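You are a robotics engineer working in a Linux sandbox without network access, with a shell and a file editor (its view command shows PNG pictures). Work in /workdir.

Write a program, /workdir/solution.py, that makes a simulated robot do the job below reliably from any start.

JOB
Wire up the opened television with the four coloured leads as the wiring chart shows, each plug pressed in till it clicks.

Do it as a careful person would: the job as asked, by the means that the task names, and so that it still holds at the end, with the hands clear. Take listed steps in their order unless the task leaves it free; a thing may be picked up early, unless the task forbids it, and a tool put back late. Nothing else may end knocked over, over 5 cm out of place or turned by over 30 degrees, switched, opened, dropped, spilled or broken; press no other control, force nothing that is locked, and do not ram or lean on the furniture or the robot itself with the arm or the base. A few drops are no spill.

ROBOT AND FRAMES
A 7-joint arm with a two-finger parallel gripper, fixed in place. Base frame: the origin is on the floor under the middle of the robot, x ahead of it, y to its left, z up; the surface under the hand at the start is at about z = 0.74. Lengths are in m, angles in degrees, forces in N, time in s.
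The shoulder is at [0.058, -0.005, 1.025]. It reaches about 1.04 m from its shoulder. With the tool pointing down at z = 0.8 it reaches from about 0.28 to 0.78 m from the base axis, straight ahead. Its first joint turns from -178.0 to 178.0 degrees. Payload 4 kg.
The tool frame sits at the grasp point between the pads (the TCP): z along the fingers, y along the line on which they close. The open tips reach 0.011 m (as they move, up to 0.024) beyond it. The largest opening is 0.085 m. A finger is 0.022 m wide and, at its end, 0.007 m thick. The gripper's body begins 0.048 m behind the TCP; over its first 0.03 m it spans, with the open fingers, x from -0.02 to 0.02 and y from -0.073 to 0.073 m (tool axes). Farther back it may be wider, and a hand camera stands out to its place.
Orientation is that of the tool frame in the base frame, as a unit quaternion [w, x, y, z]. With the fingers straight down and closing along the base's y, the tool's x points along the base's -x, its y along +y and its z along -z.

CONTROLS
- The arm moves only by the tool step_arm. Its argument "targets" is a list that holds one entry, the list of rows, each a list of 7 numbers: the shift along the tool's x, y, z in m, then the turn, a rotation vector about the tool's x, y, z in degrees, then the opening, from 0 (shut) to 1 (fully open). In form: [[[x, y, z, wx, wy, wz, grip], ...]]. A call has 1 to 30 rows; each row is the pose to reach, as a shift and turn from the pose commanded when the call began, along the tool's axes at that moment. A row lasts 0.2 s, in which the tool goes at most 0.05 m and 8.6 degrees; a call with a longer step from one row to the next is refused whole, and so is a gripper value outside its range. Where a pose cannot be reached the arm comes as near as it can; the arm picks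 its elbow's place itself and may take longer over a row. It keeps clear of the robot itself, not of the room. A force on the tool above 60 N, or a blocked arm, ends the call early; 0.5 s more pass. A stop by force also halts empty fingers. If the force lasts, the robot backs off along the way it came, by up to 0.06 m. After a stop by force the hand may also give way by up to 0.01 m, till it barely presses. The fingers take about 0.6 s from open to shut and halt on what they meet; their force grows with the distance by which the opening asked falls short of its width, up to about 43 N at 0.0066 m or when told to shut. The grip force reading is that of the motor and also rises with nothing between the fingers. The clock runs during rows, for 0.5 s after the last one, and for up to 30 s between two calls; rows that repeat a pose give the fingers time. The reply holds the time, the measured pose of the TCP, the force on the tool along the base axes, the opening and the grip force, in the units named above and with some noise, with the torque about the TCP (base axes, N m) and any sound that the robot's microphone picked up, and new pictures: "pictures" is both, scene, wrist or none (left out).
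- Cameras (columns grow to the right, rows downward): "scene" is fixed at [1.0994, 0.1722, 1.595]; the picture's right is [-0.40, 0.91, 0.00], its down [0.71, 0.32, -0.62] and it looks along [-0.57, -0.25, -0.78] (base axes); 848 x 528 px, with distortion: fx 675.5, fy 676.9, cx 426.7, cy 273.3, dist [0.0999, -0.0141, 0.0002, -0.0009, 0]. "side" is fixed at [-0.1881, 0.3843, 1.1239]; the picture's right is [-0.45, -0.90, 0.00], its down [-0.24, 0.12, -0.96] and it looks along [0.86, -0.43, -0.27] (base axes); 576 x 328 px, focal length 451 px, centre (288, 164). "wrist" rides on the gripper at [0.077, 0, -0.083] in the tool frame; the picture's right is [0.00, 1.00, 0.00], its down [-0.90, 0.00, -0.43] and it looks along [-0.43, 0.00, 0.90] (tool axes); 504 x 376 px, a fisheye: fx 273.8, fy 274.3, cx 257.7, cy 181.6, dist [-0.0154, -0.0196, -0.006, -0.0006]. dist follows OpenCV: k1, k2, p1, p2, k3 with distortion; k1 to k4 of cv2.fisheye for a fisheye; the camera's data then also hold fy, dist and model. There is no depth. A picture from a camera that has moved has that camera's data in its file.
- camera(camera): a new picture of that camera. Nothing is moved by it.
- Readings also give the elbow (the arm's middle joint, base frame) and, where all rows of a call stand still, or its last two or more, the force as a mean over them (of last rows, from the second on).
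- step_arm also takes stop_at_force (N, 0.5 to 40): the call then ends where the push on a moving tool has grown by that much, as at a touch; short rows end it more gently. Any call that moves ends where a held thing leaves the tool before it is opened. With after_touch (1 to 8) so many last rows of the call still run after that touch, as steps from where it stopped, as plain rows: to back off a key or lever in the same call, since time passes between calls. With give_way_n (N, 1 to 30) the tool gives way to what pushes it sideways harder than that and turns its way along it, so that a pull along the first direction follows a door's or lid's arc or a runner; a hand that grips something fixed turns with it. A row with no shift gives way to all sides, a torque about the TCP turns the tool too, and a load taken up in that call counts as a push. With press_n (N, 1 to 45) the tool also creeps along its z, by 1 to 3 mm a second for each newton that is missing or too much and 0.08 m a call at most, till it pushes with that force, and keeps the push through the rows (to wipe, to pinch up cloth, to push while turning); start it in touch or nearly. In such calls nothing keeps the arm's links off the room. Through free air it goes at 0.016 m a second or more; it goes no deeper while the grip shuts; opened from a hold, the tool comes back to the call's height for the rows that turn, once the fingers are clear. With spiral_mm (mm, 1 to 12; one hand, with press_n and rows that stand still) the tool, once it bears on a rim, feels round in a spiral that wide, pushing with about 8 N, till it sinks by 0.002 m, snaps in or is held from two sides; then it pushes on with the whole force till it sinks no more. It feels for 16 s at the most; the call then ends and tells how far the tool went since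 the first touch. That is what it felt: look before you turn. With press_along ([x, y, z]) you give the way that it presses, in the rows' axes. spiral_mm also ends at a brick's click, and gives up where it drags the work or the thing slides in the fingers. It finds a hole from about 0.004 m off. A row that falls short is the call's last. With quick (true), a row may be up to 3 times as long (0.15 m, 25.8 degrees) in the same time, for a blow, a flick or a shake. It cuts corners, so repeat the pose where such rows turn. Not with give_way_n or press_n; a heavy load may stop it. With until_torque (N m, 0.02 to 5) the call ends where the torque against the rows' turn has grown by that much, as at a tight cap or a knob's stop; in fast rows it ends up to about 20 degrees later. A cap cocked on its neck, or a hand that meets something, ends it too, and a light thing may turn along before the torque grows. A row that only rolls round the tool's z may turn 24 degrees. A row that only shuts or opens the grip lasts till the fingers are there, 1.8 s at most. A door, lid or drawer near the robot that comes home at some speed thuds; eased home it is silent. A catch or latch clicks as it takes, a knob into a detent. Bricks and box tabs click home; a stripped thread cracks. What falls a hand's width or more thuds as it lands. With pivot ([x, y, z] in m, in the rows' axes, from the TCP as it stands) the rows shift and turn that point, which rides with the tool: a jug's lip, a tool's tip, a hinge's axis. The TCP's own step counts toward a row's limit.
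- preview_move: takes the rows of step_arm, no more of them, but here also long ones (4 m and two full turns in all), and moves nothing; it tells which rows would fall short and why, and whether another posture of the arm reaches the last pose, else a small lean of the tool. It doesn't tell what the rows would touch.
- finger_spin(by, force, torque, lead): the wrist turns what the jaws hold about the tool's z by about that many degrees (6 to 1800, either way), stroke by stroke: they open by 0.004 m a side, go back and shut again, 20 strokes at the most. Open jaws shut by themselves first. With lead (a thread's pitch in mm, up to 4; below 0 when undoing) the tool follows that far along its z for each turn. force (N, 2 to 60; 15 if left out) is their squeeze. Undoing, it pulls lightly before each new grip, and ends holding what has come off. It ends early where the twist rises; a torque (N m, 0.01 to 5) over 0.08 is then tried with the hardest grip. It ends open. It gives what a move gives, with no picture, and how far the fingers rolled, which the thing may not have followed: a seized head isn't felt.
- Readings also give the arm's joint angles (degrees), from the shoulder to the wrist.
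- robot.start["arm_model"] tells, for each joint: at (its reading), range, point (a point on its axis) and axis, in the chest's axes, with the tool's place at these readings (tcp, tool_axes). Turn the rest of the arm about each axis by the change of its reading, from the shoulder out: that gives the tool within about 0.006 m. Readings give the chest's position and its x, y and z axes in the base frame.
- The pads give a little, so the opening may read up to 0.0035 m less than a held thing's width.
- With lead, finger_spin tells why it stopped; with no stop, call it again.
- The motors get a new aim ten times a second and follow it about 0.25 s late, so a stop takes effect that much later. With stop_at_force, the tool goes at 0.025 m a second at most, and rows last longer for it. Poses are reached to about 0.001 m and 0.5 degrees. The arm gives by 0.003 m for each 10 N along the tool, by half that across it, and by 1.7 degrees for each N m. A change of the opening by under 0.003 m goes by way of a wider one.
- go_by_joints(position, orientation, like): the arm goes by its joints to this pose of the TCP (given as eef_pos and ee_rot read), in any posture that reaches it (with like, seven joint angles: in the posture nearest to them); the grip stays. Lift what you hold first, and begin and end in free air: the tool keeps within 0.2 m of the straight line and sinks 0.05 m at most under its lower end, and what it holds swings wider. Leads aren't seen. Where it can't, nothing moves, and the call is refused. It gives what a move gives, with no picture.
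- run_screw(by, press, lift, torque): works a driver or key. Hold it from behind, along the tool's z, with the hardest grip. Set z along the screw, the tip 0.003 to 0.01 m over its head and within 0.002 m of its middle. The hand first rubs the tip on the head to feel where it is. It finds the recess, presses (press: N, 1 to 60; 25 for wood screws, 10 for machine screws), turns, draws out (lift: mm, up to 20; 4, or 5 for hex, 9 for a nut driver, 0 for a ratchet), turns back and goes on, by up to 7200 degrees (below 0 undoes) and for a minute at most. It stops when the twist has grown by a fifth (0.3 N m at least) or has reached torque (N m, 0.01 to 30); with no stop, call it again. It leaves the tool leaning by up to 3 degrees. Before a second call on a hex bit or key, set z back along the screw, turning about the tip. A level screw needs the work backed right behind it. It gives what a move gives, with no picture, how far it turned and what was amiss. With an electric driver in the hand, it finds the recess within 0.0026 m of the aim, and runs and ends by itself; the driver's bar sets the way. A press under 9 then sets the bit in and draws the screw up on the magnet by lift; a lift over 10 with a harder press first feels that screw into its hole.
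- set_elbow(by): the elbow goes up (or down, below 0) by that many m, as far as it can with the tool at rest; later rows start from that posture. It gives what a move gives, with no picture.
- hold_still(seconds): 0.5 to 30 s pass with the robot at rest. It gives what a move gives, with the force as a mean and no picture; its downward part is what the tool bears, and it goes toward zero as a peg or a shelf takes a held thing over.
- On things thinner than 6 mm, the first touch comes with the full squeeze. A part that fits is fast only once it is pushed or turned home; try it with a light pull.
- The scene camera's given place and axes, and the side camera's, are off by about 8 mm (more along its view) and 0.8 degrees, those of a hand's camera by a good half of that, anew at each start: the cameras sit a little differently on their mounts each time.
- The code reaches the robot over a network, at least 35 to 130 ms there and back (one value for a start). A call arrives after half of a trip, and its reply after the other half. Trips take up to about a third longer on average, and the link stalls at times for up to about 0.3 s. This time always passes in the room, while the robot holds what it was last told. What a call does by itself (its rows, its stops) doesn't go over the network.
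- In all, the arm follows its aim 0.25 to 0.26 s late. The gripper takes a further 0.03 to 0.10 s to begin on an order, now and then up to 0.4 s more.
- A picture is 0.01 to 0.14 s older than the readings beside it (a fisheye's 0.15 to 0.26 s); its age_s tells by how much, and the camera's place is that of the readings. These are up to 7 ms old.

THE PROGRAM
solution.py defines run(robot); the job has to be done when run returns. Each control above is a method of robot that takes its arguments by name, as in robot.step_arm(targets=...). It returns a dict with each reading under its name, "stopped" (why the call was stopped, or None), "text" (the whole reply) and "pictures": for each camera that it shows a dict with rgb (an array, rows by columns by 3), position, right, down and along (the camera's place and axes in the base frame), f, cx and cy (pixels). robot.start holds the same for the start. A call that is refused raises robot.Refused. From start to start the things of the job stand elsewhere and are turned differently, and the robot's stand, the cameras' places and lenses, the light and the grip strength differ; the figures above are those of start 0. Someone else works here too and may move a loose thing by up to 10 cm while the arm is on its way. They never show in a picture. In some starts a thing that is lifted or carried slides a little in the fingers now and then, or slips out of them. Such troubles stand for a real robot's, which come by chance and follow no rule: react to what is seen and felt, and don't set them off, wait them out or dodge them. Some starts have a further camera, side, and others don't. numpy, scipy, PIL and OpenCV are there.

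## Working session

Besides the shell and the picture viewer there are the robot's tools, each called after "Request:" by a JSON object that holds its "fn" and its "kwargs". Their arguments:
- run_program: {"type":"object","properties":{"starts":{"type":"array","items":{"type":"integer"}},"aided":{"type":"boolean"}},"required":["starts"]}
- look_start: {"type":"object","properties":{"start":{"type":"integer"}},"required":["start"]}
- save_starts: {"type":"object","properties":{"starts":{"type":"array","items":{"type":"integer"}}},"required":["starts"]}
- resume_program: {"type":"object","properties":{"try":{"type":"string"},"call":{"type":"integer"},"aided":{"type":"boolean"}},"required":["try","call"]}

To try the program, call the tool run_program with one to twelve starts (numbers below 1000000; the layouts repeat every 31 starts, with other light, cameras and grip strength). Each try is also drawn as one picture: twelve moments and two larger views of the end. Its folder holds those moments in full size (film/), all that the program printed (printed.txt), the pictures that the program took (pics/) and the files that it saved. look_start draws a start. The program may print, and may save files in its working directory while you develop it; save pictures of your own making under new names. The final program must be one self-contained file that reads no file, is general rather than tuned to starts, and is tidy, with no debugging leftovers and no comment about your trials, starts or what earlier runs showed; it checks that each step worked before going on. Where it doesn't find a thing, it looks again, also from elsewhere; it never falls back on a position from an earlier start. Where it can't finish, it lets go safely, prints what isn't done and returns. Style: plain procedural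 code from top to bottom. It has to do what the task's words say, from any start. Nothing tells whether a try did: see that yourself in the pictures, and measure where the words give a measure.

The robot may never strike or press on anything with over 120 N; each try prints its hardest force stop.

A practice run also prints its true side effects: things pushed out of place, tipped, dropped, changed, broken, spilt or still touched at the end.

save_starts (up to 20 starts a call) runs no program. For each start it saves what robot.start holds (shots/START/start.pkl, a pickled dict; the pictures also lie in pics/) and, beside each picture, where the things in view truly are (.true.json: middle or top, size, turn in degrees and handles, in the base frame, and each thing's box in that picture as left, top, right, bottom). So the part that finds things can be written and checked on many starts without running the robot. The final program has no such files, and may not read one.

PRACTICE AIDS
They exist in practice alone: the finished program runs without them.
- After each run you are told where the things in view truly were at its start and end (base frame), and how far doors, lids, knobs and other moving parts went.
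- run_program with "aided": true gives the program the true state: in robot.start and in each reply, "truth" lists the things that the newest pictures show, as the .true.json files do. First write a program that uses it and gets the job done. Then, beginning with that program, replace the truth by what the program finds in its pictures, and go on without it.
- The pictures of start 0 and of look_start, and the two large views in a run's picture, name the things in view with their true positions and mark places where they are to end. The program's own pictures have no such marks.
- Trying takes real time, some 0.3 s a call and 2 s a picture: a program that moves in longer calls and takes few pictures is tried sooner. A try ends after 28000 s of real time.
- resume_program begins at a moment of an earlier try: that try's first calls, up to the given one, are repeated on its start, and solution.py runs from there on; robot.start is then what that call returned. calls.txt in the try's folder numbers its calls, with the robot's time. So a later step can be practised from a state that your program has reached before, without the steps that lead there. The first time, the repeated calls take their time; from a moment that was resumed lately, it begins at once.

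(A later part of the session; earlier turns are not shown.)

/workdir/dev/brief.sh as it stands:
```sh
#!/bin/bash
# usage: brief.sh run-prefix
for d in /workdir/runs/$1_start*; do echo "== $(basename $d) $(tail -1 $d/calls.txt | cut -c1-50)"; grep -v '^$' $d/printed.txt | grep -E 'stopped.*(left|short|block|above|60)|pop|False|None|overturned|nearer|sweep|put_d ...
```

```bash
cd /workdir; cp final_v1.py solution.py; bash dev/brief.sh 027; for d in runs/027_*; do echo $d $(grep -c snap $d/printed.txt) $(grep -v '^$' $d/printed.txt | tail -1); grep -E ' settle ' $d/printed.txt; grep -A3 -E 'fit_held.*shift \[[^]]*[2-9]\.[0-9]|fit_held.*tilt 0/[1-9][0-9]' $d/printed.txt | grep -E 'fit_held|sank|snap' | cut -c1-165; done
```

```text
== 027_start1039 236 569.6 s step_arm
      #21 ['stopped in row 7: the held thing left the tool; the commande'] F [0.2, -0.6, -0.7]
#22 t94 bring_to_socket None w 0.0004
#24 t97 put_down 
#24 t97 plug_in blue VIDEO False err [-11.7 151.4  27. ] yaw -3 tilt 0/0
#54 t169 pick_up blue PANEL misses 0 -> None w 0.0287
#183 t440 press_on_head False
#183 t440 plug_in orange LED False err [-0.   4.8 -5. ] yaw 1 tilt 0/21
== 027_start108 201 465.5 s step_arm
#150 t336 press_on_head False
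#150 t336 plug_in orange LED False err [ 2.2  1.1 -2.9] yaw 3 tilt 0/14
== 027_start1130 190 452.7 s step_arm
#151 t349 settle False [-8.5 -7.5 16.9]
#155 t355 put_down 
#155 t355 bring_nearer 
#155 t355 plug_in orange LIGHT False err [-41.6  71.    2.3] yaw 36 tilt 0/1
== 027_start115 177 371.2 s step_arm
== 027_start1161 175 417.5 s step_arm
== 027_start233 205 466.0 s step_arm
#75 t202 press_on_head False
#75 t202 plug_in red 12V IN False err [10.6 18.4  2.2] yaw -7 tilt 0/8
runs/027_start1039 8 All four leads are plugged in as the chart shows.
#172 t404 fit_held_plug c0.30 shift [-0.1  1.3 -4.7] tilt [-27.   0.] | nominal err [-0.2  0.2 -0. ] yaw -0 tilt 0/3 | fit err [-0.3  1.2 -4.1] yaw -0 tilt 27/3
runs/027_start108 8 All four leads are plugged in as the chart shows.
#140 t318 fit_held_plug c0.34 shift [ 0.   1.6 -6.1] tilt [-29.   0.] | nominal err [ 0.1 -0.5  0.4] yaw -0 tilt 0/5 | fit err [ 0.1  1.3 -5.1] yaw -0 tilt 28/5
runs/027_start1130 8 All four leads are plugged in as the chart shows.
#151 t349 settle False [-8.5 -7.5 16.9]
#148 t345 fit_held_plug c0.59 shift [-2.4  0.  -2.2] tilt [ 0. 20.] | nominal err [ 3.5 -0.2  0.9] yaw 0 tilt 0/14 | fit err [-0.2 -0.2 -1.2] yaw 0 tilt 20/14
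runs/027_start115 8 All four leads are plugged in as the chart shows.
#101 t224 fit_held_plug c0.31 shift [-0.2  0.7 -2.4] tilt [12.  0.] | nominal err [ 0.1 -0.7  4.1] yaw 0 tilt 0/11 | fit err [-0.1  1.3  1.5] yaw 0 tilt 12/11
      #105 ['heard: snap', 'stopped in row 13: the force on the tool changed by as much '] F [-0.2, -0.4, 0.6]
#141 t298 fit_held_plug c0.26 shift [-0.1  0.6 -2.2] tilt [0. 0.] | nominal err [-0.3 -0.7  0.7] yaw -1 tilt 0/2 | fit err [-0.4 -0.1 -1.5] yaw -1 tilt 0/2
      #145 ['heard: snap'] F [-2.0, -0.4, 10.2]
runs/027_start1161 8 All four leads are plugged in as the chart shows.
runs/027_start233 8 All four leads are plugged in as the chart shows.
#64 t179 fit_held_plug c0.27 shift [-0.1  1.6 -6.2] tilt [10.  0.] | nominal err [0.5 0.6 9.6] yaw -1 tilt 0/15 | fit err [0.4 3.8 2.9] yaw -1 tilt 10/15
      #69 ['stopped in row 3: it sank and bears again, or is held from t'] F [0.3, 0.1, 1.6]
#131 t316 fit_held_plug c0.30 shift [-0.3  0.7 -2.5] tilt [12.  0.] | nominal err [-0.4 -0.8  4.1] yaw -0 tilt 0/15 | fit err [-0.7  1.2  1.5] yaw -0 tilt 12/15
      #135 ['heard: snap', 'stopped in row 13: the force on the tool changed by as much '] F [-0.4, -1.4, 0.5]
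```

```bash
cd /workdir && md5sum solution.py final_v1.py && ls && ls src dev && wc -l src/*.py
```

```text
6c3c0b508f954c5f173b41bc77ddf4e5  solution.py
6c3c0b508f954c5f173b41bc77ddf4e5  final_v1.py
dev
final_v1.py
pics
runs
shots
solution.py
src
src_bak_1
src_bak_2
src_bak_3
start0
view
dev:
base.py
brief.sh
cal0.pkl
cam.py
close.pkl
drops.py
ex1.py
ex2.py
ex3.py
ex4.py
ex5.py
far.py
flip.py
lib.py
m3.py
mkbands.py
mkclose.py
mkrail.py
mkresume.py
mont.py
mont2.py
rail.pkl
resume.py
sheet.py
shift.py
t1.py
t10.py
t11.py
t12.py
t13.py
t14.py
t15.py
t16.py
t17.py
t18.py
t19.py
t2.py
t20.py
t21.py
t22.py
t23.py
t24.py
t25.py
t26.py
t27.py
t28.py
t29.py
t3.py
t30.py
t31.py
t32.py
t33.py
t34.py
t35.py
t36.py
t37.py
t38.py
t39.py
t4.py
t40.py
t41.py
t42.py
t43.py
t44.py
t45.py
t46.py
t47.py
t48.py
t49.py
t5.py
t50.py
t6.py
t7.py
t8.py
t9.py
wrap.py
yank.py

src:
a_head.py
b_geom.py
c_tv.py
d_colour.py
e_plug.py
f_move.py
g_look.py
h_work.py
   59 src/a_head.py
  124 src/b_geom.py
  109 src/c_tv.py
   69 src/d_colour.py
  189 src/e_plug.py
  129 src/f_move.py
  142 src/g_look.py
  342 src/h_work.py
 1163 total
```

```bash
cd /workdir && cat src/*.py | sed -n 1,520p
```

```text
"""Wire up the opened television as its chart shows.

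The program finds the set, calibrates the hand camera on the sockets, reads the
chart, and then takes the plugs one by one from their rail and presses them home.
"""
import re
from itertools import product
from types import SimpleNamespace

import cv2
import numpy as np
from scipy.optimize import least_squares, linear_sum_assignment
from scipy.spatial.transform import Rotation

TABLE_Z = 0.74
UP = np.array([0.0, 0.0, 1.0])

# The set, in its own frame: x along it, y to its back, z from the sockets' tops.
SOCKET_HEIGHT = 0.041
SOCKETS = {
    "LIGHT": (-0.185, 0.020), "LED": (-0.125, -0.085),
    "12V OUT": (-0.050, -0.085), "12V IN": (0.050, -0.085),
    "AUDIO": (0.125, -0.085), "SPEAKER": (0.182, 0.020),
    "VIDEO": (0.070, -0.015), "PANEL": (-0.010, 0.040),
}
SLOT = (0.0135, 0.0062)
BOARD_LEVEL = -0.012
SET_LOOK = [  # left, right, front, back, colour
    (-0.205, 0.205, -0.120, 0.120, (135, 137, 142)),
    (-0.150, -0.022, -0.110, 0.009, (175, 140, 75)),
    (0.024, 0.152, -0.110, 0.009, (40, 100, 55)),
    (-0.059, 0.041, 0.017, 0.082, (40, 65, 120)),
    (-0.043, -0.020, 0.082, 0.115, (190, 115, 45)),
    (0.005, 0.028, 0.082, 0.115, (190, 115, 45)),
    (0.107, 0.195, 0.052, 0.088, (40, 40, 40)),
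    (0.108, 0.134, -0.030, -0.009, (30, 30, 30)),
] + [(x - 0.011, x + 0.011, y - 0.009, y + 0.009, (170, 168, 158)) for x, y in SOCKETS.values()]

# A plug, in its own frame: origin in the middle of its head, the lead leaves along -y.
HEAD = np.array([0.018, 0.012, 0.015])
BLADE = np.array([0.011, 0.003, 0.010])  # width and thickness at its tip, length
BLADE_END = np.array([[0.0, 0.0, -0.0135], [0.012, 0.004, 0.008]])  # middle and size of its outer part
BEVEL = 0.0008
LEAD_LEVEL = -0.0015
TIP_LEVEL = -HEAD[2] / 2 - BLADE[2]
RAIL_PITCH = 0.0525  # between a lead's two plugs in their rail
CLEAR_SCORE = 0.73  # of a fit that leaves no doubt

# The hand.
CAMERA_PLACE = np.array([0.077, 0.0, -0.083])
FULL_OPENING = 0.085
FINGER_ROOM = 0.011  # by which the open fingers are wider than a plug
TIP_REACH = 0.0235  # of the nearly shut fingers beyond the TCP
ARM_GIVE = 0.0004  # m for each N along the tool

# Heights over the sockets' tops.
SEAT_LEVEL = 0.009  # of the head of a plug that is home
TRAVEL_HEIGHT = 0.07  # of the TCP with an empty hand
CARRY_HEIGHT = 0.045  # of a carried plug's head


# ---------------------------------------------------------------- geometry

def about_z(yaw):
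    return Rotation.from_euler("z", yaw, degrees=True).as_matrix()


def yaw_of(vector):
    return float(np.degrees(np.arctan2(vector[1], vector[0])))


def wrap(angle):
    return (angle + 180.0) % 360.0 - 180.0


def angle_between(first, second):
    return float(np.degrees(Rotation.from_matrix(first.T @ second).magnitude()))


def hand_down(yaw):
    """Fingers down, closing along a frame's x, with the camera on that frame's +y side."""
    return about_z(yaw) @ np.array([[0.0, 1.0, 0.0], [1.0, 0.0, 0.0], [0.0, 0.0, -1.0]])


def leaned(tool, angle):
    """The tool turned about its closing line; above 0 the camera's side rises."""
    return tool @ Rotation.from_euler("y", angle, degrees=True).as_matrix()


def level_part(vector):
    flat = vector * (1, 1, 0)
    return flat / np.linalg.norm(flat)


def at_height(place, z):
    return np.array([place[0], place[1], z])


def on_set(tv, x, y, z=0.0):
    return tv.origin + about_z(tv.yaw) @ np.array([x, y, z])


def project(pic, points):
    """Pixels of points in the base frame."""
    x, y, z = np.moveaxis((np.asarray(points) - pic.place) @ pic.axes, -1, 0)
    d = pic.dist
    if pic.fisheye:
        r = np.hypot(x, y) + 1e-12
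        t = np.minimum(np.arctan2(r, z), 1.35)
        t2 = t * t
        k = t * (1 + t2 * (d[0] + t2 * (d[1] + t2 * (d[2] + t2 * d[3])))) / r
        u, v = x * k, y * k
    else:
        z = np.maximum(z, 1e-3)
        u, v = np.clip(x / z, -1.2, 1.2), np.clip(y / z, -1.2, 1.2)
        r2 = u * u + v * v
        k = 1 + r2 * (d[0] + r2 * (d[1] + r2 * d[4]))
        u, v = (u * k + 2 * d[2] * u * v + d[3] * (r2 + 2 * u * u),
                v * k + 2 * d[3] * u * v + d[2] * (r2 + 2 * v * v))
    return np.stack([pic.fx * u + pic.cx, pic.fy * v + pic.cy], -1)


def make_picture(data):
    return SimpleNamespace(
        rgb=np.asarray(data["rgb"], np.float32), place=np.array(data["position"], float),
        axes=np.column_stack([data["right"], data["down"], data["along"]]),
        fx=data["f"], fy=data.get("fy", data["f"]), cx=data["cx"], cy=data["cy"],
        dist=data.get("dist", np.zeros(5)), fisheye=data.get("model") == "fisheye", tcp=None)


def make_hand_picture(reply, mount):
    pic = make_picture(reply["pictures"]["wrist"])
    pic.tcp, pic.tool = measured_pose(reply)
    pic.given_axes, pic.opening = pic.axes, reply["gripper_width"]
    return remount(pic, mount)


def remount(pic, mount):
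    """The hand picture with the camera's mounting error (shift, rotation vector) taken out."""
    new = SimpleNamespace(**vars(pic))
    new.place = pic.tcp + pic.tool @ (CAMERA_PLACE + mount[:3])
    new.axes = pic.given_axes @ Rotation.from_rotvec(mount[3:]).as_matrix()
    return new


def measured_pose(reply):
    w, x, y, z = reply["ee_rot"]
    return np.array(reply["eef_pos"], float), Rotation.from_quat([x, y, z, w]).as_matrix()


def in_view(pic, points):
    """Which points the picture shows: inside its frame and not behind the fingers."""
    u, v = np.moveaxis(project(pic, points), -1, 0)
    rows, cols = pic.rgb.shape[:2]
    seen = (u > 1) & (u < cols - 2) & (v > 1) & (v < rows - 2)
    if pic.fisheye:
        seen &= np.hypot(u - pic.cx, v - pic.cy) < 0.97 * pic.fx
    if pic.tcp is not None:
        eye = (pic.place - pic.tcp) @ pic.tool
        ray = (np.asarray(points) - pic.place) @ pic.tool
        reach = (0.013 - eye[0]) / np.minimum(ray[..., 0], -1e-6)
        side, depth = np.abs(eye[1] + reach * ray[..., 1]), eye[2] + reach * ray[..., 2]
        tips = 0.027 - 0.012 * (pic.opening / FULL_OPENING) ** 2
        outer = pic.opening / 2 + 0.016 + np.maximum(tips - depth, 0)
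        between = (1.4 * side < pic.opening / 2 - 0.002) & (depth > -0.022)
        seen &= ~((reach < 1) & (depth < tips) & (side < outer)) | between
    return seen


def grid(centre, axes, size, step):
    """Points of a plane patch; columns run along the frame's x and rows along its y."""
    xs, ys = (np.arange(-n, n + 1) * step for n in np.rint(np.array(size) / 2 / step))
    return centre + xs[None, :, None] * axes[:, 0] + ys[:, None, None] * axes[:, 1]


def sample(image, pixels):
    flat = pixels.reshape(len(pixels), -1, 2).astype(np.float32)
    values = cv2.remap(image, flat[..., 0], flat[..., 1], cv2.INTER_LINEAR, borderMode=cv2.BORDER_REPLICATE)
    return values.reshape(pixels.shape[:-1] + image.shape[2:])


def colours_at(pic, points):
    return sample(pic.rgb, project(pic, points))


# ---------------------------------------------------------------- finding the set

def tone(rgb):
    """Brightness and two colour ratios as logarithms, so that the light only shifts them."""
    r, g, b = np.moveaxis(np.log(np.asarray(rgb, np.float32) + 12), -1, 0)
    return np.stack([0.2 * (r + g + b), r - g, b - g], -1).astype(np.float32)


def paint(look, yaw, step):
    """A pattern of rectangles turned by yaw: its tones and where it is defined."""
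    span = 2 * np.hypot(look[0][1], look[0][3])
    x, y, _ = np.moveaxis(grid(np.zeros(3), about_z(-yaw), (span, span), step), -1, 0)
    tones, mask = np.zeros(x.shape + (3,), np.float32), None
    for left, right, front, back, colour in look:
        cover = (np.clip(np.minimum(x - left, right - x) / step + 0.5, 0, 1)
                 * np.clip(np.minimum(y - front, back - y) / step + 0.5, 0, 1))[..., None]
        if mask is None:
            mask, cover = (cover[..., 0] > 0.5).astype(np.float32), 1
        tones += cover * (tone(colour) - tones)
    return tones, mask


def match_look(pic, look, centre, axes, reach, yaws, step, least_seen=0.3):
    """Where on a plane a pattern fits the picture best: correlation, place and turn."""
    span = 2 * np.hypot(look[0][1], look[0][3])
    points = grid(centre, axes, (span + 2 * reach,) * 2, step)
    seen = in_view(pic, points).astype(np.float32)
    image = tone(colours_at(pic, points)) * seen[..., None]
    planes = [np.ascontiguousarray(image[..., k]) for k in range(3)]
    power = (image * image).sum(-1)

    def slide(a, b):
        return cv2.matchTemplate(a, np.ascontiguousarray(b), cv2.TM_CCORR)

    best = (-1.0, centre, 0.0)
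    for yaw in yaws:
        tones, mask = paint(look, yaw, step)
        tones = (tones - tones[mask > 0].mean(0)) * mask[..., None]
        count = np.maximum(slide(seen, mask), 1)
        cross, var_image, var_look = 0, slide(power, mask), slide(seen, (tones * tones).sum(-1))
        for k in range(3):
            sum_image, sum_look = slide(planes[k], mask), slide(seen, tones[..., k])
            cross = cross + slide(planes[k], tones[..., k]) - sum_image * sum_look / count
            var_image -= sum_image ** 2 / count
            var_look -= sum_look ** 2 / count
        floor = 0.002 * count
        score = cross / np.sqrt(np.maximum(var_image, floor) * np.maximum(var_look, floor))
        share = count / mask.sum()
        score *= np.where(share < least_seen, 0, np.minimum(share, 1) ** 0.15)
        row, col = np.unravel_index(score.argmax(), score.shape)
        if score[row, col] > best[0]:
            half = mask.shape[0] // 2
            best = (float(score[row, col]), points[row + half, col + half], yaw)
    return best


def match_set(pic, near=None):
    """The set's pose from the colours of its boards, anywhere in reach or round an earlier pose."""
    level = TABLE_Z + SOCKET_HEIGHT + BOARD_LEVEL if near is None else near.origin[2] + BOARD_LEVEL
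    if near is None:
        _, place, yaw = match_look(pic, SET_LOOK, level * UP, np.eye(3), 0.95, np.arange(0, 360, 9), 0.01, 0.6)
    else:
        _, place, yaw = match_look(pic, SET_LOOK, near.origin + BOARD_LEVEL * UP, np.eye(3), 0.15,
                                   near.yaw + np.arange(-36, 37, 4), 0.005)
    score, place, yaw = match_look(pic, SET_LOOK, place, np.eye(3), 0.02, yaw + np.arange(-6, 7), 0.002)
    return SimpleNamespace(origin=place - BOARD_LEVEL * UP, yaw=wrap(yaw), score=score)


def find_slot(pic, guess, yaw, reach):
    """The middle of the dark slot in a socket's white top near a guess, or None."""
    step, axes, size = 0.0004, about_z(yaw), np.array([0.0192, 0.0136])
    corners = guess + np.array([[x, y, 0] for x in (-0.01, 0.01) for y in (-0.007, 0.007)]) @ axes.T
    if not in_view(pic, corners).all():
        return None
    x, y, _ = np.moveaxis(np.abs(grid(np.zeros(3), np.eye(3), size, step)), -1, 0)
    slot = np.clip((SLOT[0] / 2 - x) / step + 0.5, 0, 1) * np.clip((SLOT[1] / 2 - y) / step + 0.5, 0, 1)
    blur = 0.7 * np.linalg.norm(guess - pic.place) / pic.fx / step
    template = cv2.GaussianBlur((1 - slot).astype(np.float32), (0, 0), blur)
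    image = colours_at(pic, grid(guess, axes, size + 2 * reach, step)).min(-1)
    score = cv2.matchTemplate(image, template, cv2.TM_CCOEFF_NORMED)
    row, col = np.unravel_index(score.argmax(), score.shape)
    if score[row, col] < 0.85 or not (0 < row < score.shape[0] - 1 and 0 < col < score.shape[1] - 1):
        return None
    shift = [index + (a - c) / (2 * (a - 2 * b + c) - 1e-9) - (count - 1) / 2 for index, count, (a, b, c) in
             ((col, score.shape[1], score[row, col - 1:col + 2]), (row, score.shape[0], score[row - 1:row + 2, col]))]
    return guess + axes[:, :2] @ shift * step


def find_slots(pic, tv, reach):
    """The pixels of all open slots that a picture shows."""
    found = {name: find_slot(pic, on_set(tv, *place), tv.yaw, reach) for name, place in SOCKETS.items()}
    return {name: project(pic, point) for name, point in found.items() if point is not None}


def calibrate(views, tv):
    """Fit the camera's mounting error and the set's pose to the slots in several pictures."""
    def misfit(x):
        pose = SimpleNamespace(origin=x[6:9], yaw=np.degrees(x[9]))
        errors = [project(remount(pic, x[:6]), [on_set(pose, *SOCKETS[name]) for name in slots])
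                  - list(slots.values()) for pic, slots in views]
        priors = [x[:3] / 0.03, x[3:6] / 0.05, [(x[8] - TABLE_Z - SOCKET_HEIGHT) / 0.005]]
        return np.concatenate([e.ravel() for e in errors] + priors)

    fit = least_squares(misfit, np.r_[np.zeros(6), tv.origin, np.radians(tv.yaw)],
                        loss="soft_l1", f_scale=0.5, x_scale=0.001)
    pose = SimpleNamespace(origin=fit.x[6:9], yaw=float(np.degrees(fit.x[9])))
    return fit.x[:6], pose, float(np.percentile(np.abs(fit.fun), 85))


# ---------------------------------------------------------------- colours and the chart

HUES = {"red": (359, 13), "orange": (25, 11), "yellow": (51, 12), "blue": (220, 22)}  # middle, half width


def colourness(rgb, white, colour):
    """From 0 to 1: how purely pixels show a lead's colour in light of the given white."""
    balanced = (rgb * (white.mean() / white)).astype(np.float32)
    hue, _, value = np.moveaxis(cv2.cvtColor(balanced, cv2.COLOR_RGB2HSV), -1, 0)
    middle, half = HUES[colour]
    window = np.clip(2.0 - 1.5 * np.abs(wrap(hue - middle)) / half, 0, 1)
    return (window * (value - balanced.min(-1)) / (value + 12)).astype(np.float32)


def white_of_sockets(pic, tv):
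    """The colour of the light, from the rims of the sockets."""
    rim = [on_set(tv, x + dx, y + dy) for x, y in SOCKETS.values() for dx in (-0.004, 0.004) for dy in (-0.006, 0.006)]
    colours = colours_at(pic, np.array(rim)[in_view(pic, rim)])
    shares = colours / colours.sum(-1, keepdims=True)
    return np.median(shares, 0) / np.array([1.0, 0.99, 0.93])


def opened(image, width, height):
    return cv2.morphologyEx(image, cv2.MORPH_OPEN, np.ones((int(height) | 1, int(width) | 1), np.uint8))


def strongest_blobs(image, count, radius):
    """(height, row, column) of the highest separate peaks."""
    image, peaks = cv2.GaussianBlur(image, (0, 0), radius / 6), []
    for _ in range(count):
        row, col = np.unravel_index(image.argmax(), image.shape)
        peaks.append((float(image[row, col]), row, col))
        cv2.circle(image, (int(col), int(row)), int(radius), 0, -1)
    return peaks


def read_chart(pic, tv):
    """For each colour the two sockets that the chart joins, or None if it can't be read."""
    step = 0.0015
    axes = about_z(tv.yaw) @ Rotation.from_euler("x", 62, degrees=True).as_matrix()
    points = grid(on_set(tv, 0, 0.27, 0.09), axes, (1.0, 0.6), step)
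    rgb, seen = colours_at(pic, points), in_view(pic, points)
    if seen.mean() < 0.05:
        return None
    darkest = rgb.min(-1) * seen
    paper = np.percentile(darkest[seen], 90)
    white = np.median(rgb[darkest >= paper], 0)
    on_paper = cv2.blur((darkest > 0.5 * paper).astype(np.float32), (31, 31)) > 0.5
    marks, colours = [], []
    for colour in HUES:
        squares = colourness(rgb, white, colour) * seen
        squares = (opened(squares, 7, 7) - opened(squares, 21, 21)) * on_paper
        for height, row, col in strongest_blobs(squares, 2, 20):
            if height < 0.15:
                return None
            marks.append((col, row))
            colours.append(colour)

    # The chart is a plan of the set: its marks have to fall on the sockets.
    marks, plan = np.array(marks, float), np.array(list(SOCKETS.values()))
    scaled = (marks - marks.mean(0)) / marks.std(0) * plan.std(0) + plan.mean(0)
    _, order = linear_sum_assignment(((scaled[:, None] - plan) ** 2).sum(-1))
    warp, _ = cv2.findHomography(marks, plan[order])
    if warp is None or np.abs(cv2.perspectiveTransform(marks[None], warp)[0] - plan[order]).max() > 0.008:
        return None
    names = list(SOCKETS)
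    return {colour: [names[k] for k, c in zip(order, colours) if c == colour] for colour in HUES}


# ---------------------------------------------------------------- finding plugs

def box_outline(size):
    """Sample points of a box's edges and faces, with the faces' outward normals."""
    axes, along = np.eye(3), np.linspace(-0.75, 0.75, 6)
    edges, sides, faces, normals = [], [], [], []
    for k in range(3):
        a, b = axes[k - 1], axes[k - 2]
        for sign in (-1, 1):
            faces.append([sign * axes[k] + u * a + v * b for u in along[::2] + 0.15 for v in along[::2] + 0.15])
            normals.append(sign * axes[k])
            for other in (-1, 1):
                edges.append([sign * a + other * b + u * axes[k] for u in along])
                sides.append([sign * a, other * b])
    return np.array(edges) * size / 2, np.array(sides), np.array(faces) * size / 2, np.array(normals)


def box_scores(pic, layers, places, turns, size):
    """For each pose of a box: how well it explains a picture's edges, its colour, and a lead leaving it."""
    edges, sides, faces, normals = box_outline(size)
    eye = np.einsum("nji,nj->ni", turns, pic.place - places)

    def facing(normal):
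        return (eye @ normal.T - np.abs(normal) @ size / 2) / np.linalg.norm(eye, axis=1)[:, None]

    def pixels(points):
        return project(pic, places[:, None, None] + points @ turns.transpose(0, 2, 1)[:, None])

    first, second = facing(sides[:, 0]), facing(sides[:, 1])
    line = pixels(edges)
    run_of = line[:, :, -1] - line[:, :, 0]
    length = np.linalg.norm(run_of, axis=-1) + 1e-9
    across = run_of[..., ::-1] * (1, -1) / length[..., None]
    outward = (across * (line.mean(2) - project(pic, places)[:, None])).sum(-1, keepdims=True)
    across = (across * np.sign(outward))[:, :, None]
    jump = (sample(layers, line - 0.7 * across) - sample(layers, line + 0.7 * across)).mean(2)
    shown = np.maximum(first, second) > 0
    rim = length * shown * (np.minimum(first, second) < 0.1)
    weight = np.where(rim > 0, rim, 0.5 * length * shown)
    contrast = (np.sqrt(np.linalg.norm(jump[..., :3], axis=-1)) * weight).sum(1) / weight.sum(1)

    area = np.maximum(facing(normals), 0)
    inside = (sample(layers, pixels(faces))[..., 3].mean(2) * area).sum(1) / area.sum(1)
    outside = (sample(layers, line + 2.5 * across)[..., 3].mean(2) * rim).sum(1) / rim.sum(1)
    stub = np.array([[[x, y, LEAD_LEVEL] for y in (-0.011, -0.014, -0.017)] for x in (-0.006, 0, 0.006)])
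    left, middle, right = sample(layers, pixels(stub))[..., 3].mean(2).T
    return contrast, inside - outside, middle - (left + right) / 2


def picture_layers(pic, white, colour):
    """Log colours for the edges and, as a fourth layer, the lead's colour, which counts less where it is dark."""
    unclipped = pic.rgb.copy()  # glare clips the red first, which turns orange toward yellow
    unclipped[..., 0][pic.rgb[..., 0] > 250] *= 1.15
    value = pic.rgb.max(-1) + 12
    vivid = np.maximum(colourness(pic.rgb, white, colour), colourness(unclipped, white, colour))
    vivid *= value / (0.25 * value + 0.75 * np.percentile(value, 85))
    return cv2.GaussianBlur(np.dstack([np.log(pic.rgb + 12), vivid]), (0, 0), 0.6)


def fit_plug(pics, white, colour, place, turn, spread, count=1500):
    """A plug's pose near a guess; spread is the search width along (m) and about (degrees) its own axes."""
    layers = [picture_layers(pic, white, colour) for pic in pics]
    random, spread = np.random.default_rng(0), np.array(spread, float)
    guesses = random.uniform(-1, 1, (count, 6)) * spread
    reach = np.minimum(spread, (0.008, 0.008, 0.008, 35, 35, 35))
    for narrowing in 0.3 * 0.68 ** np.arange(9):
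        places = place + guesses[:, :3] @ turn.T
        turns = turn @ Rotation.from_euler("xyz", guesses[:, 3:], degrees=True).as_matrix()
        terms = np.mean([box_scores(p, l, places, turns, HEAD) for p, l in zip(pics, layers)], 0)
        scores = (1.0, 0.6, 0.2) @ terms
        best = np.argsort(-scores)[:12]
        nearby = guesses[best].repeat(20, 0) + random.normal(size=(240, 6)) * reach * narrowing
        guesses = np.clip(np.vstack([guesses[best], nearby]), -spread, spread)
    k = best[0]
    return SimpleNamespace(place=places[k], turn=turns[k], score=scores[k], colour=terms[1, k], lead=terms[2, k])


def plug_spots(pics, white, colour, centre, axes, size):
    """Places in a region where the pictures agree on a patch of the colour as large as a plug's head."""
    layers = [picture_layers(pic, white, colour)[..., 3].copy() for pic in pics]
    stack, heights = [], centre[2] + np.arange(-0.028, 0.025, 0.004)
    for height in heights:
        points = grid(np.r_[centre[:2], height], axes, size, 0.002)
        seen = np.array([in_view(pic, points) for pic in pics])
        values = np.array([sample(layer, project(pic, points)) for pic, layer in zip(pics, layers)])
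        twice = seen.sum(0) >= 2
        agreed = np.where(seen & twice, values, 1).min(0).astype(np.float32) ** 2
        patches = cv2.blur(opened(agreed, 3, 3) - opened(agreed, 15, 15), (7, 7))
        stack.append(patches * cv2.erode(twice.astype(np.uint8), np.ones((11, 11), np.uint8)))
    stack = np.array(stack)
    return [np.r_[points[row, col, :2], heights[stack[:, row, col].argmax()]]
            for value, row, col in strongest_blobs(stack.max(0), 8, 10) if value > 0.02]


def showing(pics, place):
    """The pictures that show all of a plug's head at a place."""
    corners = place + 0.011 * np.array([[x, y, z] for x in (-1, 1) for y in (-1, 1) for z in (-0.7, 0.7)])
    return [pic for pic in pics if in_view(pic, corners).all()]


def is_plug(fit):
    """Whether a fit stands out in its colour, if only palely, and has a lead."""
    return fit.colour > 0.08 and fit.lead > 0.15


def fit_at_spot(pics, white, colour, spot, axes):
    """A plug's pose round a spot; as that may be some way off, a middling fit is made anew from where it ended."""
    for _ in range(2):
        fit = fit_plug(pics, white, colour, spot, axes, (0.004, 0.004, 0.008, 25, 25, 180), 4000)
        if not 0.5 < fit.score < 0.8:
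            break
        spot = fit.place
    return fit


def find_plugs(pics, white, colour, centre, axes, size):
    """The plugs of a colour in a region; two that stand side by side as in the rail bear each other out."""
    fits = [fit_at_spot(showing(pics, spot), white, colour, spot, axes)
            for spot in plug_spots(pics, white, colour, centre, axes, size) if len(showing(pics, spot)) >= 2]
    plugs = []
    for fit in sorted(fits, key=lambda fit: -fit.score):
        in_line = any(np.linalg.norm(project(pic, fit.place) - project(pic, clearer.place)) < 12
                      for clearer in plugs for pic in showing(pics, fit.place))
        if is_plug(fit) and not in_line:
            plugs.append(fit)
    for plug in plugs:
        gaps = [np.abs(axes.T @ (other.place - plug.place)) for other in plugs]
        plug.score += 0.15 * any(np.all(np.abs(gap - (RAIL_PITCH, 0, 0)) < (0.005, 0.015, 0.005)) for gap in gaps)
    return plugs


def overturned_by(pics, white, colour, plug, least_score):
    """The angle by which a plug is rolled about its lead if its bare blade shows beside or over its head, else 0."""
    angles = np.array([(roll, pitch) for roll in range(-180, 180, 5) for pitch in range(-25, 26, 5)])
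    turns = about_z(yaw_of(plug.turn[:, 0])) @ Rotation.from_euler("yx", angles, degrees=True).as_matrix()
    heads = np.tile(plug.place, (len(turns), 1))
    head = blade = 0
    for pic in pics:
        layers = picture_layers(pic, white, colour)
        head += box_scores(pic, layers, heads, turns, HEAD)[0] / len(pics)
        layers[..., 3] = np.exp(-3 * np.ptp(layers[..., :3] - np.log(white), axis=-1))
        contrast, pale, _ = box_scores(pic, layers, heads + turns @ BLADE_END[0], turns, BLADE_END[1])
        blade += (contrast + 0.5 * pale) / len(pics)
    scores = np.where(np.abs(angles[:, 0]) > 45, blade + head - head.max(), 0)
    return int(angles[scores.argmax(), 0]) if scores.max() > least_score else 0


def fit_held_plug(pic, white, colour, place, turn, closing):
    """A held plug's slide and tilt between the pads, from the edges that run from pad to pad.

    closing is the plug's own axis between the pads. The result is in the plug's expected frame.
    """
    across = np.cross(UP, closing) * np.sign(np.cross(UP, closing) @ turn.T @ pic.tool[:, 0])
    half, top = np.abs(across) @ HEAD / 2, HEAD[2] / 2
    corners = np.array([[np.abs(across) @ BLADE / 2, TIP_LEVEL], [half - BEVEL, top], [half, top - BEVEL],
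                        [half, BEVEL - top], [BEVEL - half, top], [-half, top - BEVEL], [-half, BEVEL - top]])
```

```bash
cd /workdir && cat src/*.py | sed -n 520,860p
```

```text
    # The picture's rows through the plug, boiled down to one profile.
    middle = project(pic, place)[0]
    width = 0.35 * (np.abs(closing) @ HEAD) * pic.fx / np.linalg.norm(place - pic.place)
    rows = np.arange(0, pic.rgb.shape[0] - 1, 0.25)
    pixels = np.stack(np.meshgrid(middle + np.linspace(-width, width, 15), rows), -1)
    profile = np.median(sample(picture_layers(pic, white, colour), pixels), 1)
    change = np.roll(profile, -4, 0) - np.roll(profile, 4, 0)
    edges, total = np.sqrt(np.linalg.norm(change[:, :3], axis=1)), np.cumsum(profile[:, 3]) / 4

    def mean_colour(start, end):
        return (np.interp(end, rows, total) - np.interp(start, rows, total)) / (end - start)

    slides = np.arange(-0.008, 0.0081, 0.0004)
    side, rise, tilt = (a.reshape(-1, 1) for a in np.meshgrid(slides, slides, np.radians(np.arange(-36, 37, 1.5))))
    sides = side + np.cos(tilt) * corners[:, 0] - np.sin(tilt) * corners[:, 1]
    rises = rise + np.sin(tilt) * corners[:, 0] + np.cos(tilt) * corners[:, 1]
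    row = project(pic, place + (sides[..., None] * across + rises[..., None] * UP) @ turn.T)[..., 1].T
    tip, ridge, near, far = row[0], row[1], row[1:].min(0), row[1:].max(0)
    outline = np.interp(near, rows, change[:, 3]) - np.interp(far, rows, change[:, 3])
    filling = mean_colour(near, far) - (mean_colour(near - 5, near) + mean_colour(far, far + 5)) / 2
    inner = (np.where(ridge > near + 4, np.minimum(np.interp(ridge, rows, edges), 0.5), 0.25)
             + 0.5 * np.where(tip < near - 2, np.minimum(np.interp(tip, rows, edges), 0.4), 0.25))
    oddness = np.hypot(np.hypot(side, rise) / 0.003, tilt / 0.25)[:, 0]
    best = np.argmax(1.5 * outline + 2 * filling + inner - 0.1 * oddness)

    # One picture doesn't tell a slide along the line of sight: take the least one, a fall counting for less.
    shift, sight = side[best] * across + rise[best] * UP, turn.T @ (place - pic.place)
    weighted = sight * (1, 1, 0.2)
    return SimpleNamespace(shift=shift - sight * (shift @ weighted) / (sight @ weighted), colour=filling[best],
                           turn=Rotation.from_rotvec(tilt[best] * np.cross(across, UP)).as_matrix())


# ---------------------------------------------------------------- moving the arm

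def make_arm(robot):
    """The arm's record: place and tool are the commanded pose, at and turned the measured one."""
    start, model = robot.start, robot.start["arm_model"]
    joints = np.array(model["point"])
    arm = SimpleNamespace(
        robot=robot, opening=FULL_OPENING, mount=np.zeros(6), sounds=[],
        shoulder=start["chest position"] + joints[1] @ start["chest axes"],
        span=np.linalg.norm(joints[3] - joints[1]) + np.linalg.norm(joints[5] - joints[3]),
        hand_length=np.linalg.norm(joints[5] - model["tcp"]))
    take_reply(arm, start)
    adopt_measured_pose(arm)
    return arm


def take_reply(arm, reply):
    arm.reply = reply
    arm.at, arm.turned = measured_pose(reply)
    for line in reply["text"].splitlines():
        if line.startswith("heard"):
            arm.sounds += re.findall("snap|click|pop", line)


def adopt_measured_pose(arm):
    arm.place, arm.tool = arm.at, arm.turned


def reaches(arm, place, tool):
    """Whether the wrist can be where a pose needs it, with the last joint well within its range."""
    wrist = place - arm.hand_length * tool[:, 2] - arm.shoulder
    roll = wrap(yaw_of(tool[:, 0]) - yaw_of(wrist))
    return 0.34 * arm.span < np.linalg.norm(wrist) < arm.span - 0.005 and abs(roll) < 150


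def within_reach(arm, place, tool):
    """The nearest place at the same height that the arm reaches with some ease."""
    wrist = place - arm.hand_length * tool[:, 2] - arm.shoulder
    radius = np.hypot(wrist[0], wrist[1])
    widest = np.sqrt((arm.span - 0.02) ** 2 - wrist[2] ** 2)
    return place + level_part(wrist) * (np.clip(radius, 0.36 * arm.span, widest) - radius)


def path_rows(start, waypoints, stride):
    """Poses along straight legs, at most a stride apart, easing in and out."""
    poses, (p0, r0) = [], start
    for p1, r1 in waypoints:
        turn = Rotation.from_matrix(r0.T @ r1).as_rotvec()
        even = max(np.linalg.norm(p1 - p0) / stride, np.degrees(np.linalg.norm(turn)) / 8.0)
        count = int(max(1, np.ceil(1.25 * even)))
        for k in range(1, count + 1):
            s = k / count - 0.25 * np.sin(2 * np.pi * k / count) / (2 * np.pi)
            poses.append((p0 + s * (p1 - p0), r0 @ Rotation.from_rotvec(s * turn).as_matrix()))
        p0, r0 = p1, r1
    return poses


def send(arm, poses, **options):
    rows = [[*(arm.tool.T @ (place - arm.place)).tolist(),
             *Rotation.from_matrix(arm.tool.T @ tool).as_rotvec(degrees=True).tolist(),
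             arm.opening / FULL_OPENING] for place, tool in poses]
    take_reply(arm, arm.robot.step_arm(targets=[rows], **options))
    arm.place, arm.tool = poses[-1]
    if arm.reply["stopped"]:
        adopt_measured_pose(arm)


def stay(arm, rows=1, **options):
    send(arm, [(arm.place, arm.tool)] * rows, **options)


def follow(arm, waypoints, stride=0.04, hold=0, **options):
    """Go through (place, orientation) waypoints; tells whether the arm got to the last one."""
    poses = path_rows((arm.place, arm.tool), waypoints, stride)
    poses += poses[-1:] * hold
    for first in range(0, len(poses), 30):
        send(arm, poses[first:first + 30], **(options if first + 30 >= len(poses) else {}))
        if arm.reply["stopped"]:
            return False
    astray = np.linalg.norm(arm.at - arm.place) > 0.0025 or angle_between(arm.turned, arm.tool) > 1.5
    if astray and np.linalg.norm(arm.reply["wrist_force"]) < 3:
        adopt_measured_pose(arm)
    return True


def move(arm, place, tool=None, **options):
    return follow(arm, [(place, arm.tool if tool is None else tool)], **options)


def settle(arm, place, tool):
    """Take out what is left of the error at a pose in free air; tells whether the hand is in line with it."""
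    for _ in range(2):
        if np.linalg.norm(arm.at - place) > 0.0008:
            adopt_measured_pose(arm)
            move(arm, place, tool, hold=1)
    return np.linalg.norm((arm.at - place)[:2]) < 0.003


def set_opening(arm, opening):
    arm.opening = opening
    stay(arm, 2)


def route(arm, place, tool, height):
    """Waypoints to a pose that go across no lower than a height."""
    ends = [(arm.place, arm.tool), (place, tool)]
    return [(at_height(p, height), r) for p, r in ends if p[2] < height - 0.002] + [(place, tool)]


def look(arm, waypoints, stride=0.04):
    """Go through waypoints, come to rest and take a picture with the hand camera."""
    if not follow(arm, waypoints, stride, hold=2, pictures="wrist"):
        stay(arm, 2, pictures="wrist")
    return make_hand_picture(arm.reply, arm.mount)


def go_by_joints(arm, place, tool):
    """Go to a pose with the elbow up; tells whether the arm could."""
    x, y, z, w = Rotation.from_matrix(tool).as_quat()
    heading = yaw_of(place - arm.shoulder)
    like = [heading, 25, 0, 80, 0, 75, wrap(yaw_of(tool[:, 0]) - heading)]
    try:
        take_reply(arm, arm.robot.go_by_joints(position=place.tolist(), orientation=[w, x, y, z], like=like))
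    except arm.robot.Refused:
        return False
    adopt_measured_pose(arm)
    return not arm.reply["stopped"]


# ---------------------------------------------------------------- getting to know the bench

def fixed_pictures(arm):
    """New pictures from the fixed cameras that this robot has."""
    names = [name for name in ("scene", "side") if name in arm.robot.start["pictures"]]
    return [make_picture(arm.robot.camera(camera=name)["pictures"][name]) for name in names]


def find_set(arm):
    """The set's rough pose from the fixed cameras, or from the hand's while it swings aside; or None."""
    pics = fixed_pictures(arm)
    for swing in (35, -70, 35, None):
        for pic in pics:
            tv = match_set(pic)
            if tv.score > 0.5:
                return tv
        if swing:
            place = within_reach(arm, at_height(about_z(swing) @ arm.place, 1.15), about_z(swing) @ arm.tool)
            pics = [look(arm, route(arm, place, about_z(swing) @ arm.tool, 1.15))] + fixed_pictures(arm)
    return None


def outward_turn(arm, place, yaw):
    """The quarter turn from a frame's yaw that puts the hand's camera on the side away from the robot."""
    return -90 * np.sign((place - arm.shoulder) @ about_z(yaw)[:, 0])


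def find_wiring(arm, tv):
    """Read the chart behind the set, from several places if need be; or None."""
    for x, y, z, lean in ((0, 0.04, 0.21, 45), (0.08, 0, 0.2, 50), (-0.08, 0, 0.2, 50), (0, -0.06, 0.16, 58)):
        tool = leaned(hand_down(tv.yaw + 180), -lean)
        wiring = read_chart(look(arm, [(within_reach(arm, on_set(tv, x, y, z), tool), tool)]), tv)
        if wiring:
            return wiring
    return next(filter(None, (read_chart(pic, tv) for pic in fixed_pictures(arm))), None)


def study_bench(arm):
    """Find the set, read the chart and calibrate the hand's camera on the sockets; or None."""
    move(arm, within_reach(arm, at_height(arm.place, max(arm.place[2], 1.05)), arm.tool))
    tv = find_set(arm)
    if tv is None:
        return None
    facing_chart = hand_down(tv.yaw + 180)
    if not go_by_joints(arm, within_reach(arm, on_set(tv, 0, -0.04, 0.27), facing_chart), facing_chart):
        return None
    wiring = find_wiring(arm, tv)
    sideways = leaned(hand_down(tv.yaw + outward_turn(arm, tv.origin, tv.yaw)), 25)
    views = []
    for over, tool in (((0.04, -0.02, 0.17), facing_chart), ((0, -0.04, 0.17), sideways),
                       ((-0.04, -0.02, 0.15), hand_down(tv.yaw))):
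        pic = look(arm, [(within_reach(arm, on_set(tv, *over) + 0.07 * tool[:, 2] * (-1, -1, 0), tool), tool)])
        tv = match_set(pic, tv)
        views.append((pic, find_slots(pic, tv, 0.008)))
    counts = [len(slots) for _, slots in views]
    if wiring is None or min(counts) < 2 or sum(counts) < 11:
        return None
    mount, tv, misfit = calibrate(views, tv)
    if misfit > 0.8:
        return None
    arm.mount = mount
    return SimpleNamespace(tv=tv, white=white_of_sockets(remount(pic, mount), tv), wiring=wiring,
                           loose={colour: [] for colour in wiring}, seated=set(), misses=0)


def look_from(arm, bench, place, tool):
    """A picture from as near to a pose as the arm gets, keeping over everything on the bench."""
    height = bench.tv.origin[2] + TRAVEL_HEIGHT
    place = within_reach(arm, at_height(place, max(place[2], height)), tool)
    return look(arm, route(arm, place, tool, height))


def look_along(arm, bench, y, height):
    """Pictures from four places along the set, beginning at the nearer end."""
    places = [on_set(bench.tv, x, y - CAMERA_PLACE[0], height) for x in (-0.17, -0.06, 0.05, 0.16)]
    if np.linalg.norm(places[0] - arm.place) > np.linalg.norm(places[-1] - arm.place):
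        places.reverse()
    return [look_from(arm, bench, place, hand_down(bench.tv.yaw)) for place in places]


def check_set(arm, bench):
    """Look at the whole set and follow it if it has been moved; gives the picture, or None if it is gone."""
    for y, height in ((-0.02, 0.15), (-0.02, 0.15), (-0.06, 0.24), (0.0, 0.2)):
        pic = look_from(arm, bench, on_set(bench.tv, 0, y, height), hand_down(bench.tv.yaw))
        seen = match_set(pic, bench.tv)
        if seen.score < 0.5:
            continue
        if np.linalg.norm(seen.origin - bench.tv.origin) < 0.004 and abs(wrap(seen.yaw - bench.tv.yaw)) < 2:
            return pic
        bench.tv = seen
    return None


def seat_of(bench, name):
    """Where the middle of a plug's head is when it is home in a socket."""
    return on_set(bench.tv, *SOCKETS[name], SEAT_LEVEL)


def open_sockets(bench, colour):
    return [name for name in bench.wiring[colour] if name not in bench.seated]


def loose_among(bench, colour, fits):
    """The separate plugs among some fits that aren't home; a faint one counts only where there is no other."""
    loose = []
    for fit in sorted(fits, key=lambda fit: -fit.score):
        known = [seat_of(bench, name) for name in bench.seated] + [plug.place for plug in loose]
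        if (fit.score > CLEAR_SCORE or not loose) and all(np.linalg.norm(fit.place - k) > 0.014 for k in known):
            loose.append(fit)
    return loose[:len(open_sockets(bench, colour))]


def search_plugs(arm, bench, colours, least_rows):
    """Look over the rail and then over the set, row by row, till the loose plugs of these colours are clearly seen."""
    fits = {colour: [] for colour in colours}
    for row, (y, height) in enumerate(((-0.14, 0.13), (0.0, 0.13), (-0.07, 0.1), (-0.23, 0.13), (0.08, 0.13)), 1):
        pics = look_along(arm, bench, y, height)
        for colour in colours:
            fits[colour] += find_plugs(pics, bench.white, colour, on_set(bench.tv, 0, y - 0.06),
                                       about_z(bench.tv.yaw), (0.84, 0.26))
            bench.loose[colour] = loose_among(bench, colour, fits[colour])
        colours = [colour for colour in colours if row < least_rows
                   or sum(plug.score > CLEAR_SCORE for plug in bench.loose[colour]) < len(open_sockets(bench, colour))]
        if not colours:
            return


def own_side(bench, colour, name):
    """The direction along the set in which a socket lies from the one at its lead's other end."""
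    leftmost = name == min(bench.wiring[colour], key=lambda other: SOCKETS[other][0])
    return about_z(bench.tv.yaw)[:, 0] * (-1 if leftmost else 1)


def take_loose_plug(arm, bench, colour, name):
    """Strike the plug for a socket off the list: of two, the one that keeps the lead uncrossed; or None."""
    if not bench.loose[colour]:
        search_plugs(arm, bench, [colour], least_rows=2)
    loose = bench.loose[colour]
    loose.sort(key=lambda plug: plug.place @ own_side(bench, colour, name))
    return loose.pop() if loose else None


# ---------------------------------------------------------------- picking a plug up

def make_grip(quarter, lean, shift=0.0):
    """A way to hold a plug, as the hand's pose in the plug's frame.

    The pads take the narrow faces or, a quarter turn on and above the lead, the broad ones.
    A lean helps the arm to reach; shift moves the pads across the plug.
    """
    tool = leaned(hand_down(quarter), lean)
    over_lead = (0.0035 if quarter else -0.0015) + (0.001 if quarter else 0.004) * (lean != 0)
    tcp = LEAD_LEVEL * UP + tool @ [0.0015 * np.sign(lean) + shift, 0, -over_lead - TIP_REACH]
    return SimpleNamespace(tool=tool, tcp=tcp, width=HEAD[1 if quarter else 0], spare_depth=0.002 if quarter else 0.005)


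def hand_for(grip, place, turn):
    """The hand's pose that puts a gripped plug at a pose."""
    return place + turn @ grip.tcp, turn @ grip.tool


def held_pose(arm, grip):
    turn = arm.turned @ grip.tool.T
    return arm.at - turn @ grip.tcp, turn


def squeezed(plug, grip):
    """A plug's orientation once level pads have shut on it."""
    closing = plug.turn @ grip.tool[:, 1]
    return Rotation.from_rotvec(np.cross(closing, level_part(closing))).as_matrix() @ plug.turn


def choose_grip(arm, bench, plug, name):
    """The best grip with which the arm reaches a plug and, if it can, its socket as well; or None.

    After each miss it takes the other pair of faces, and in turn moves the pads to either side.
    """
    def reachable(grip, place, turn):
        heights = (place[2], bench.tv.origin[2] + CARRY_HEIGHT + 0.01)
```

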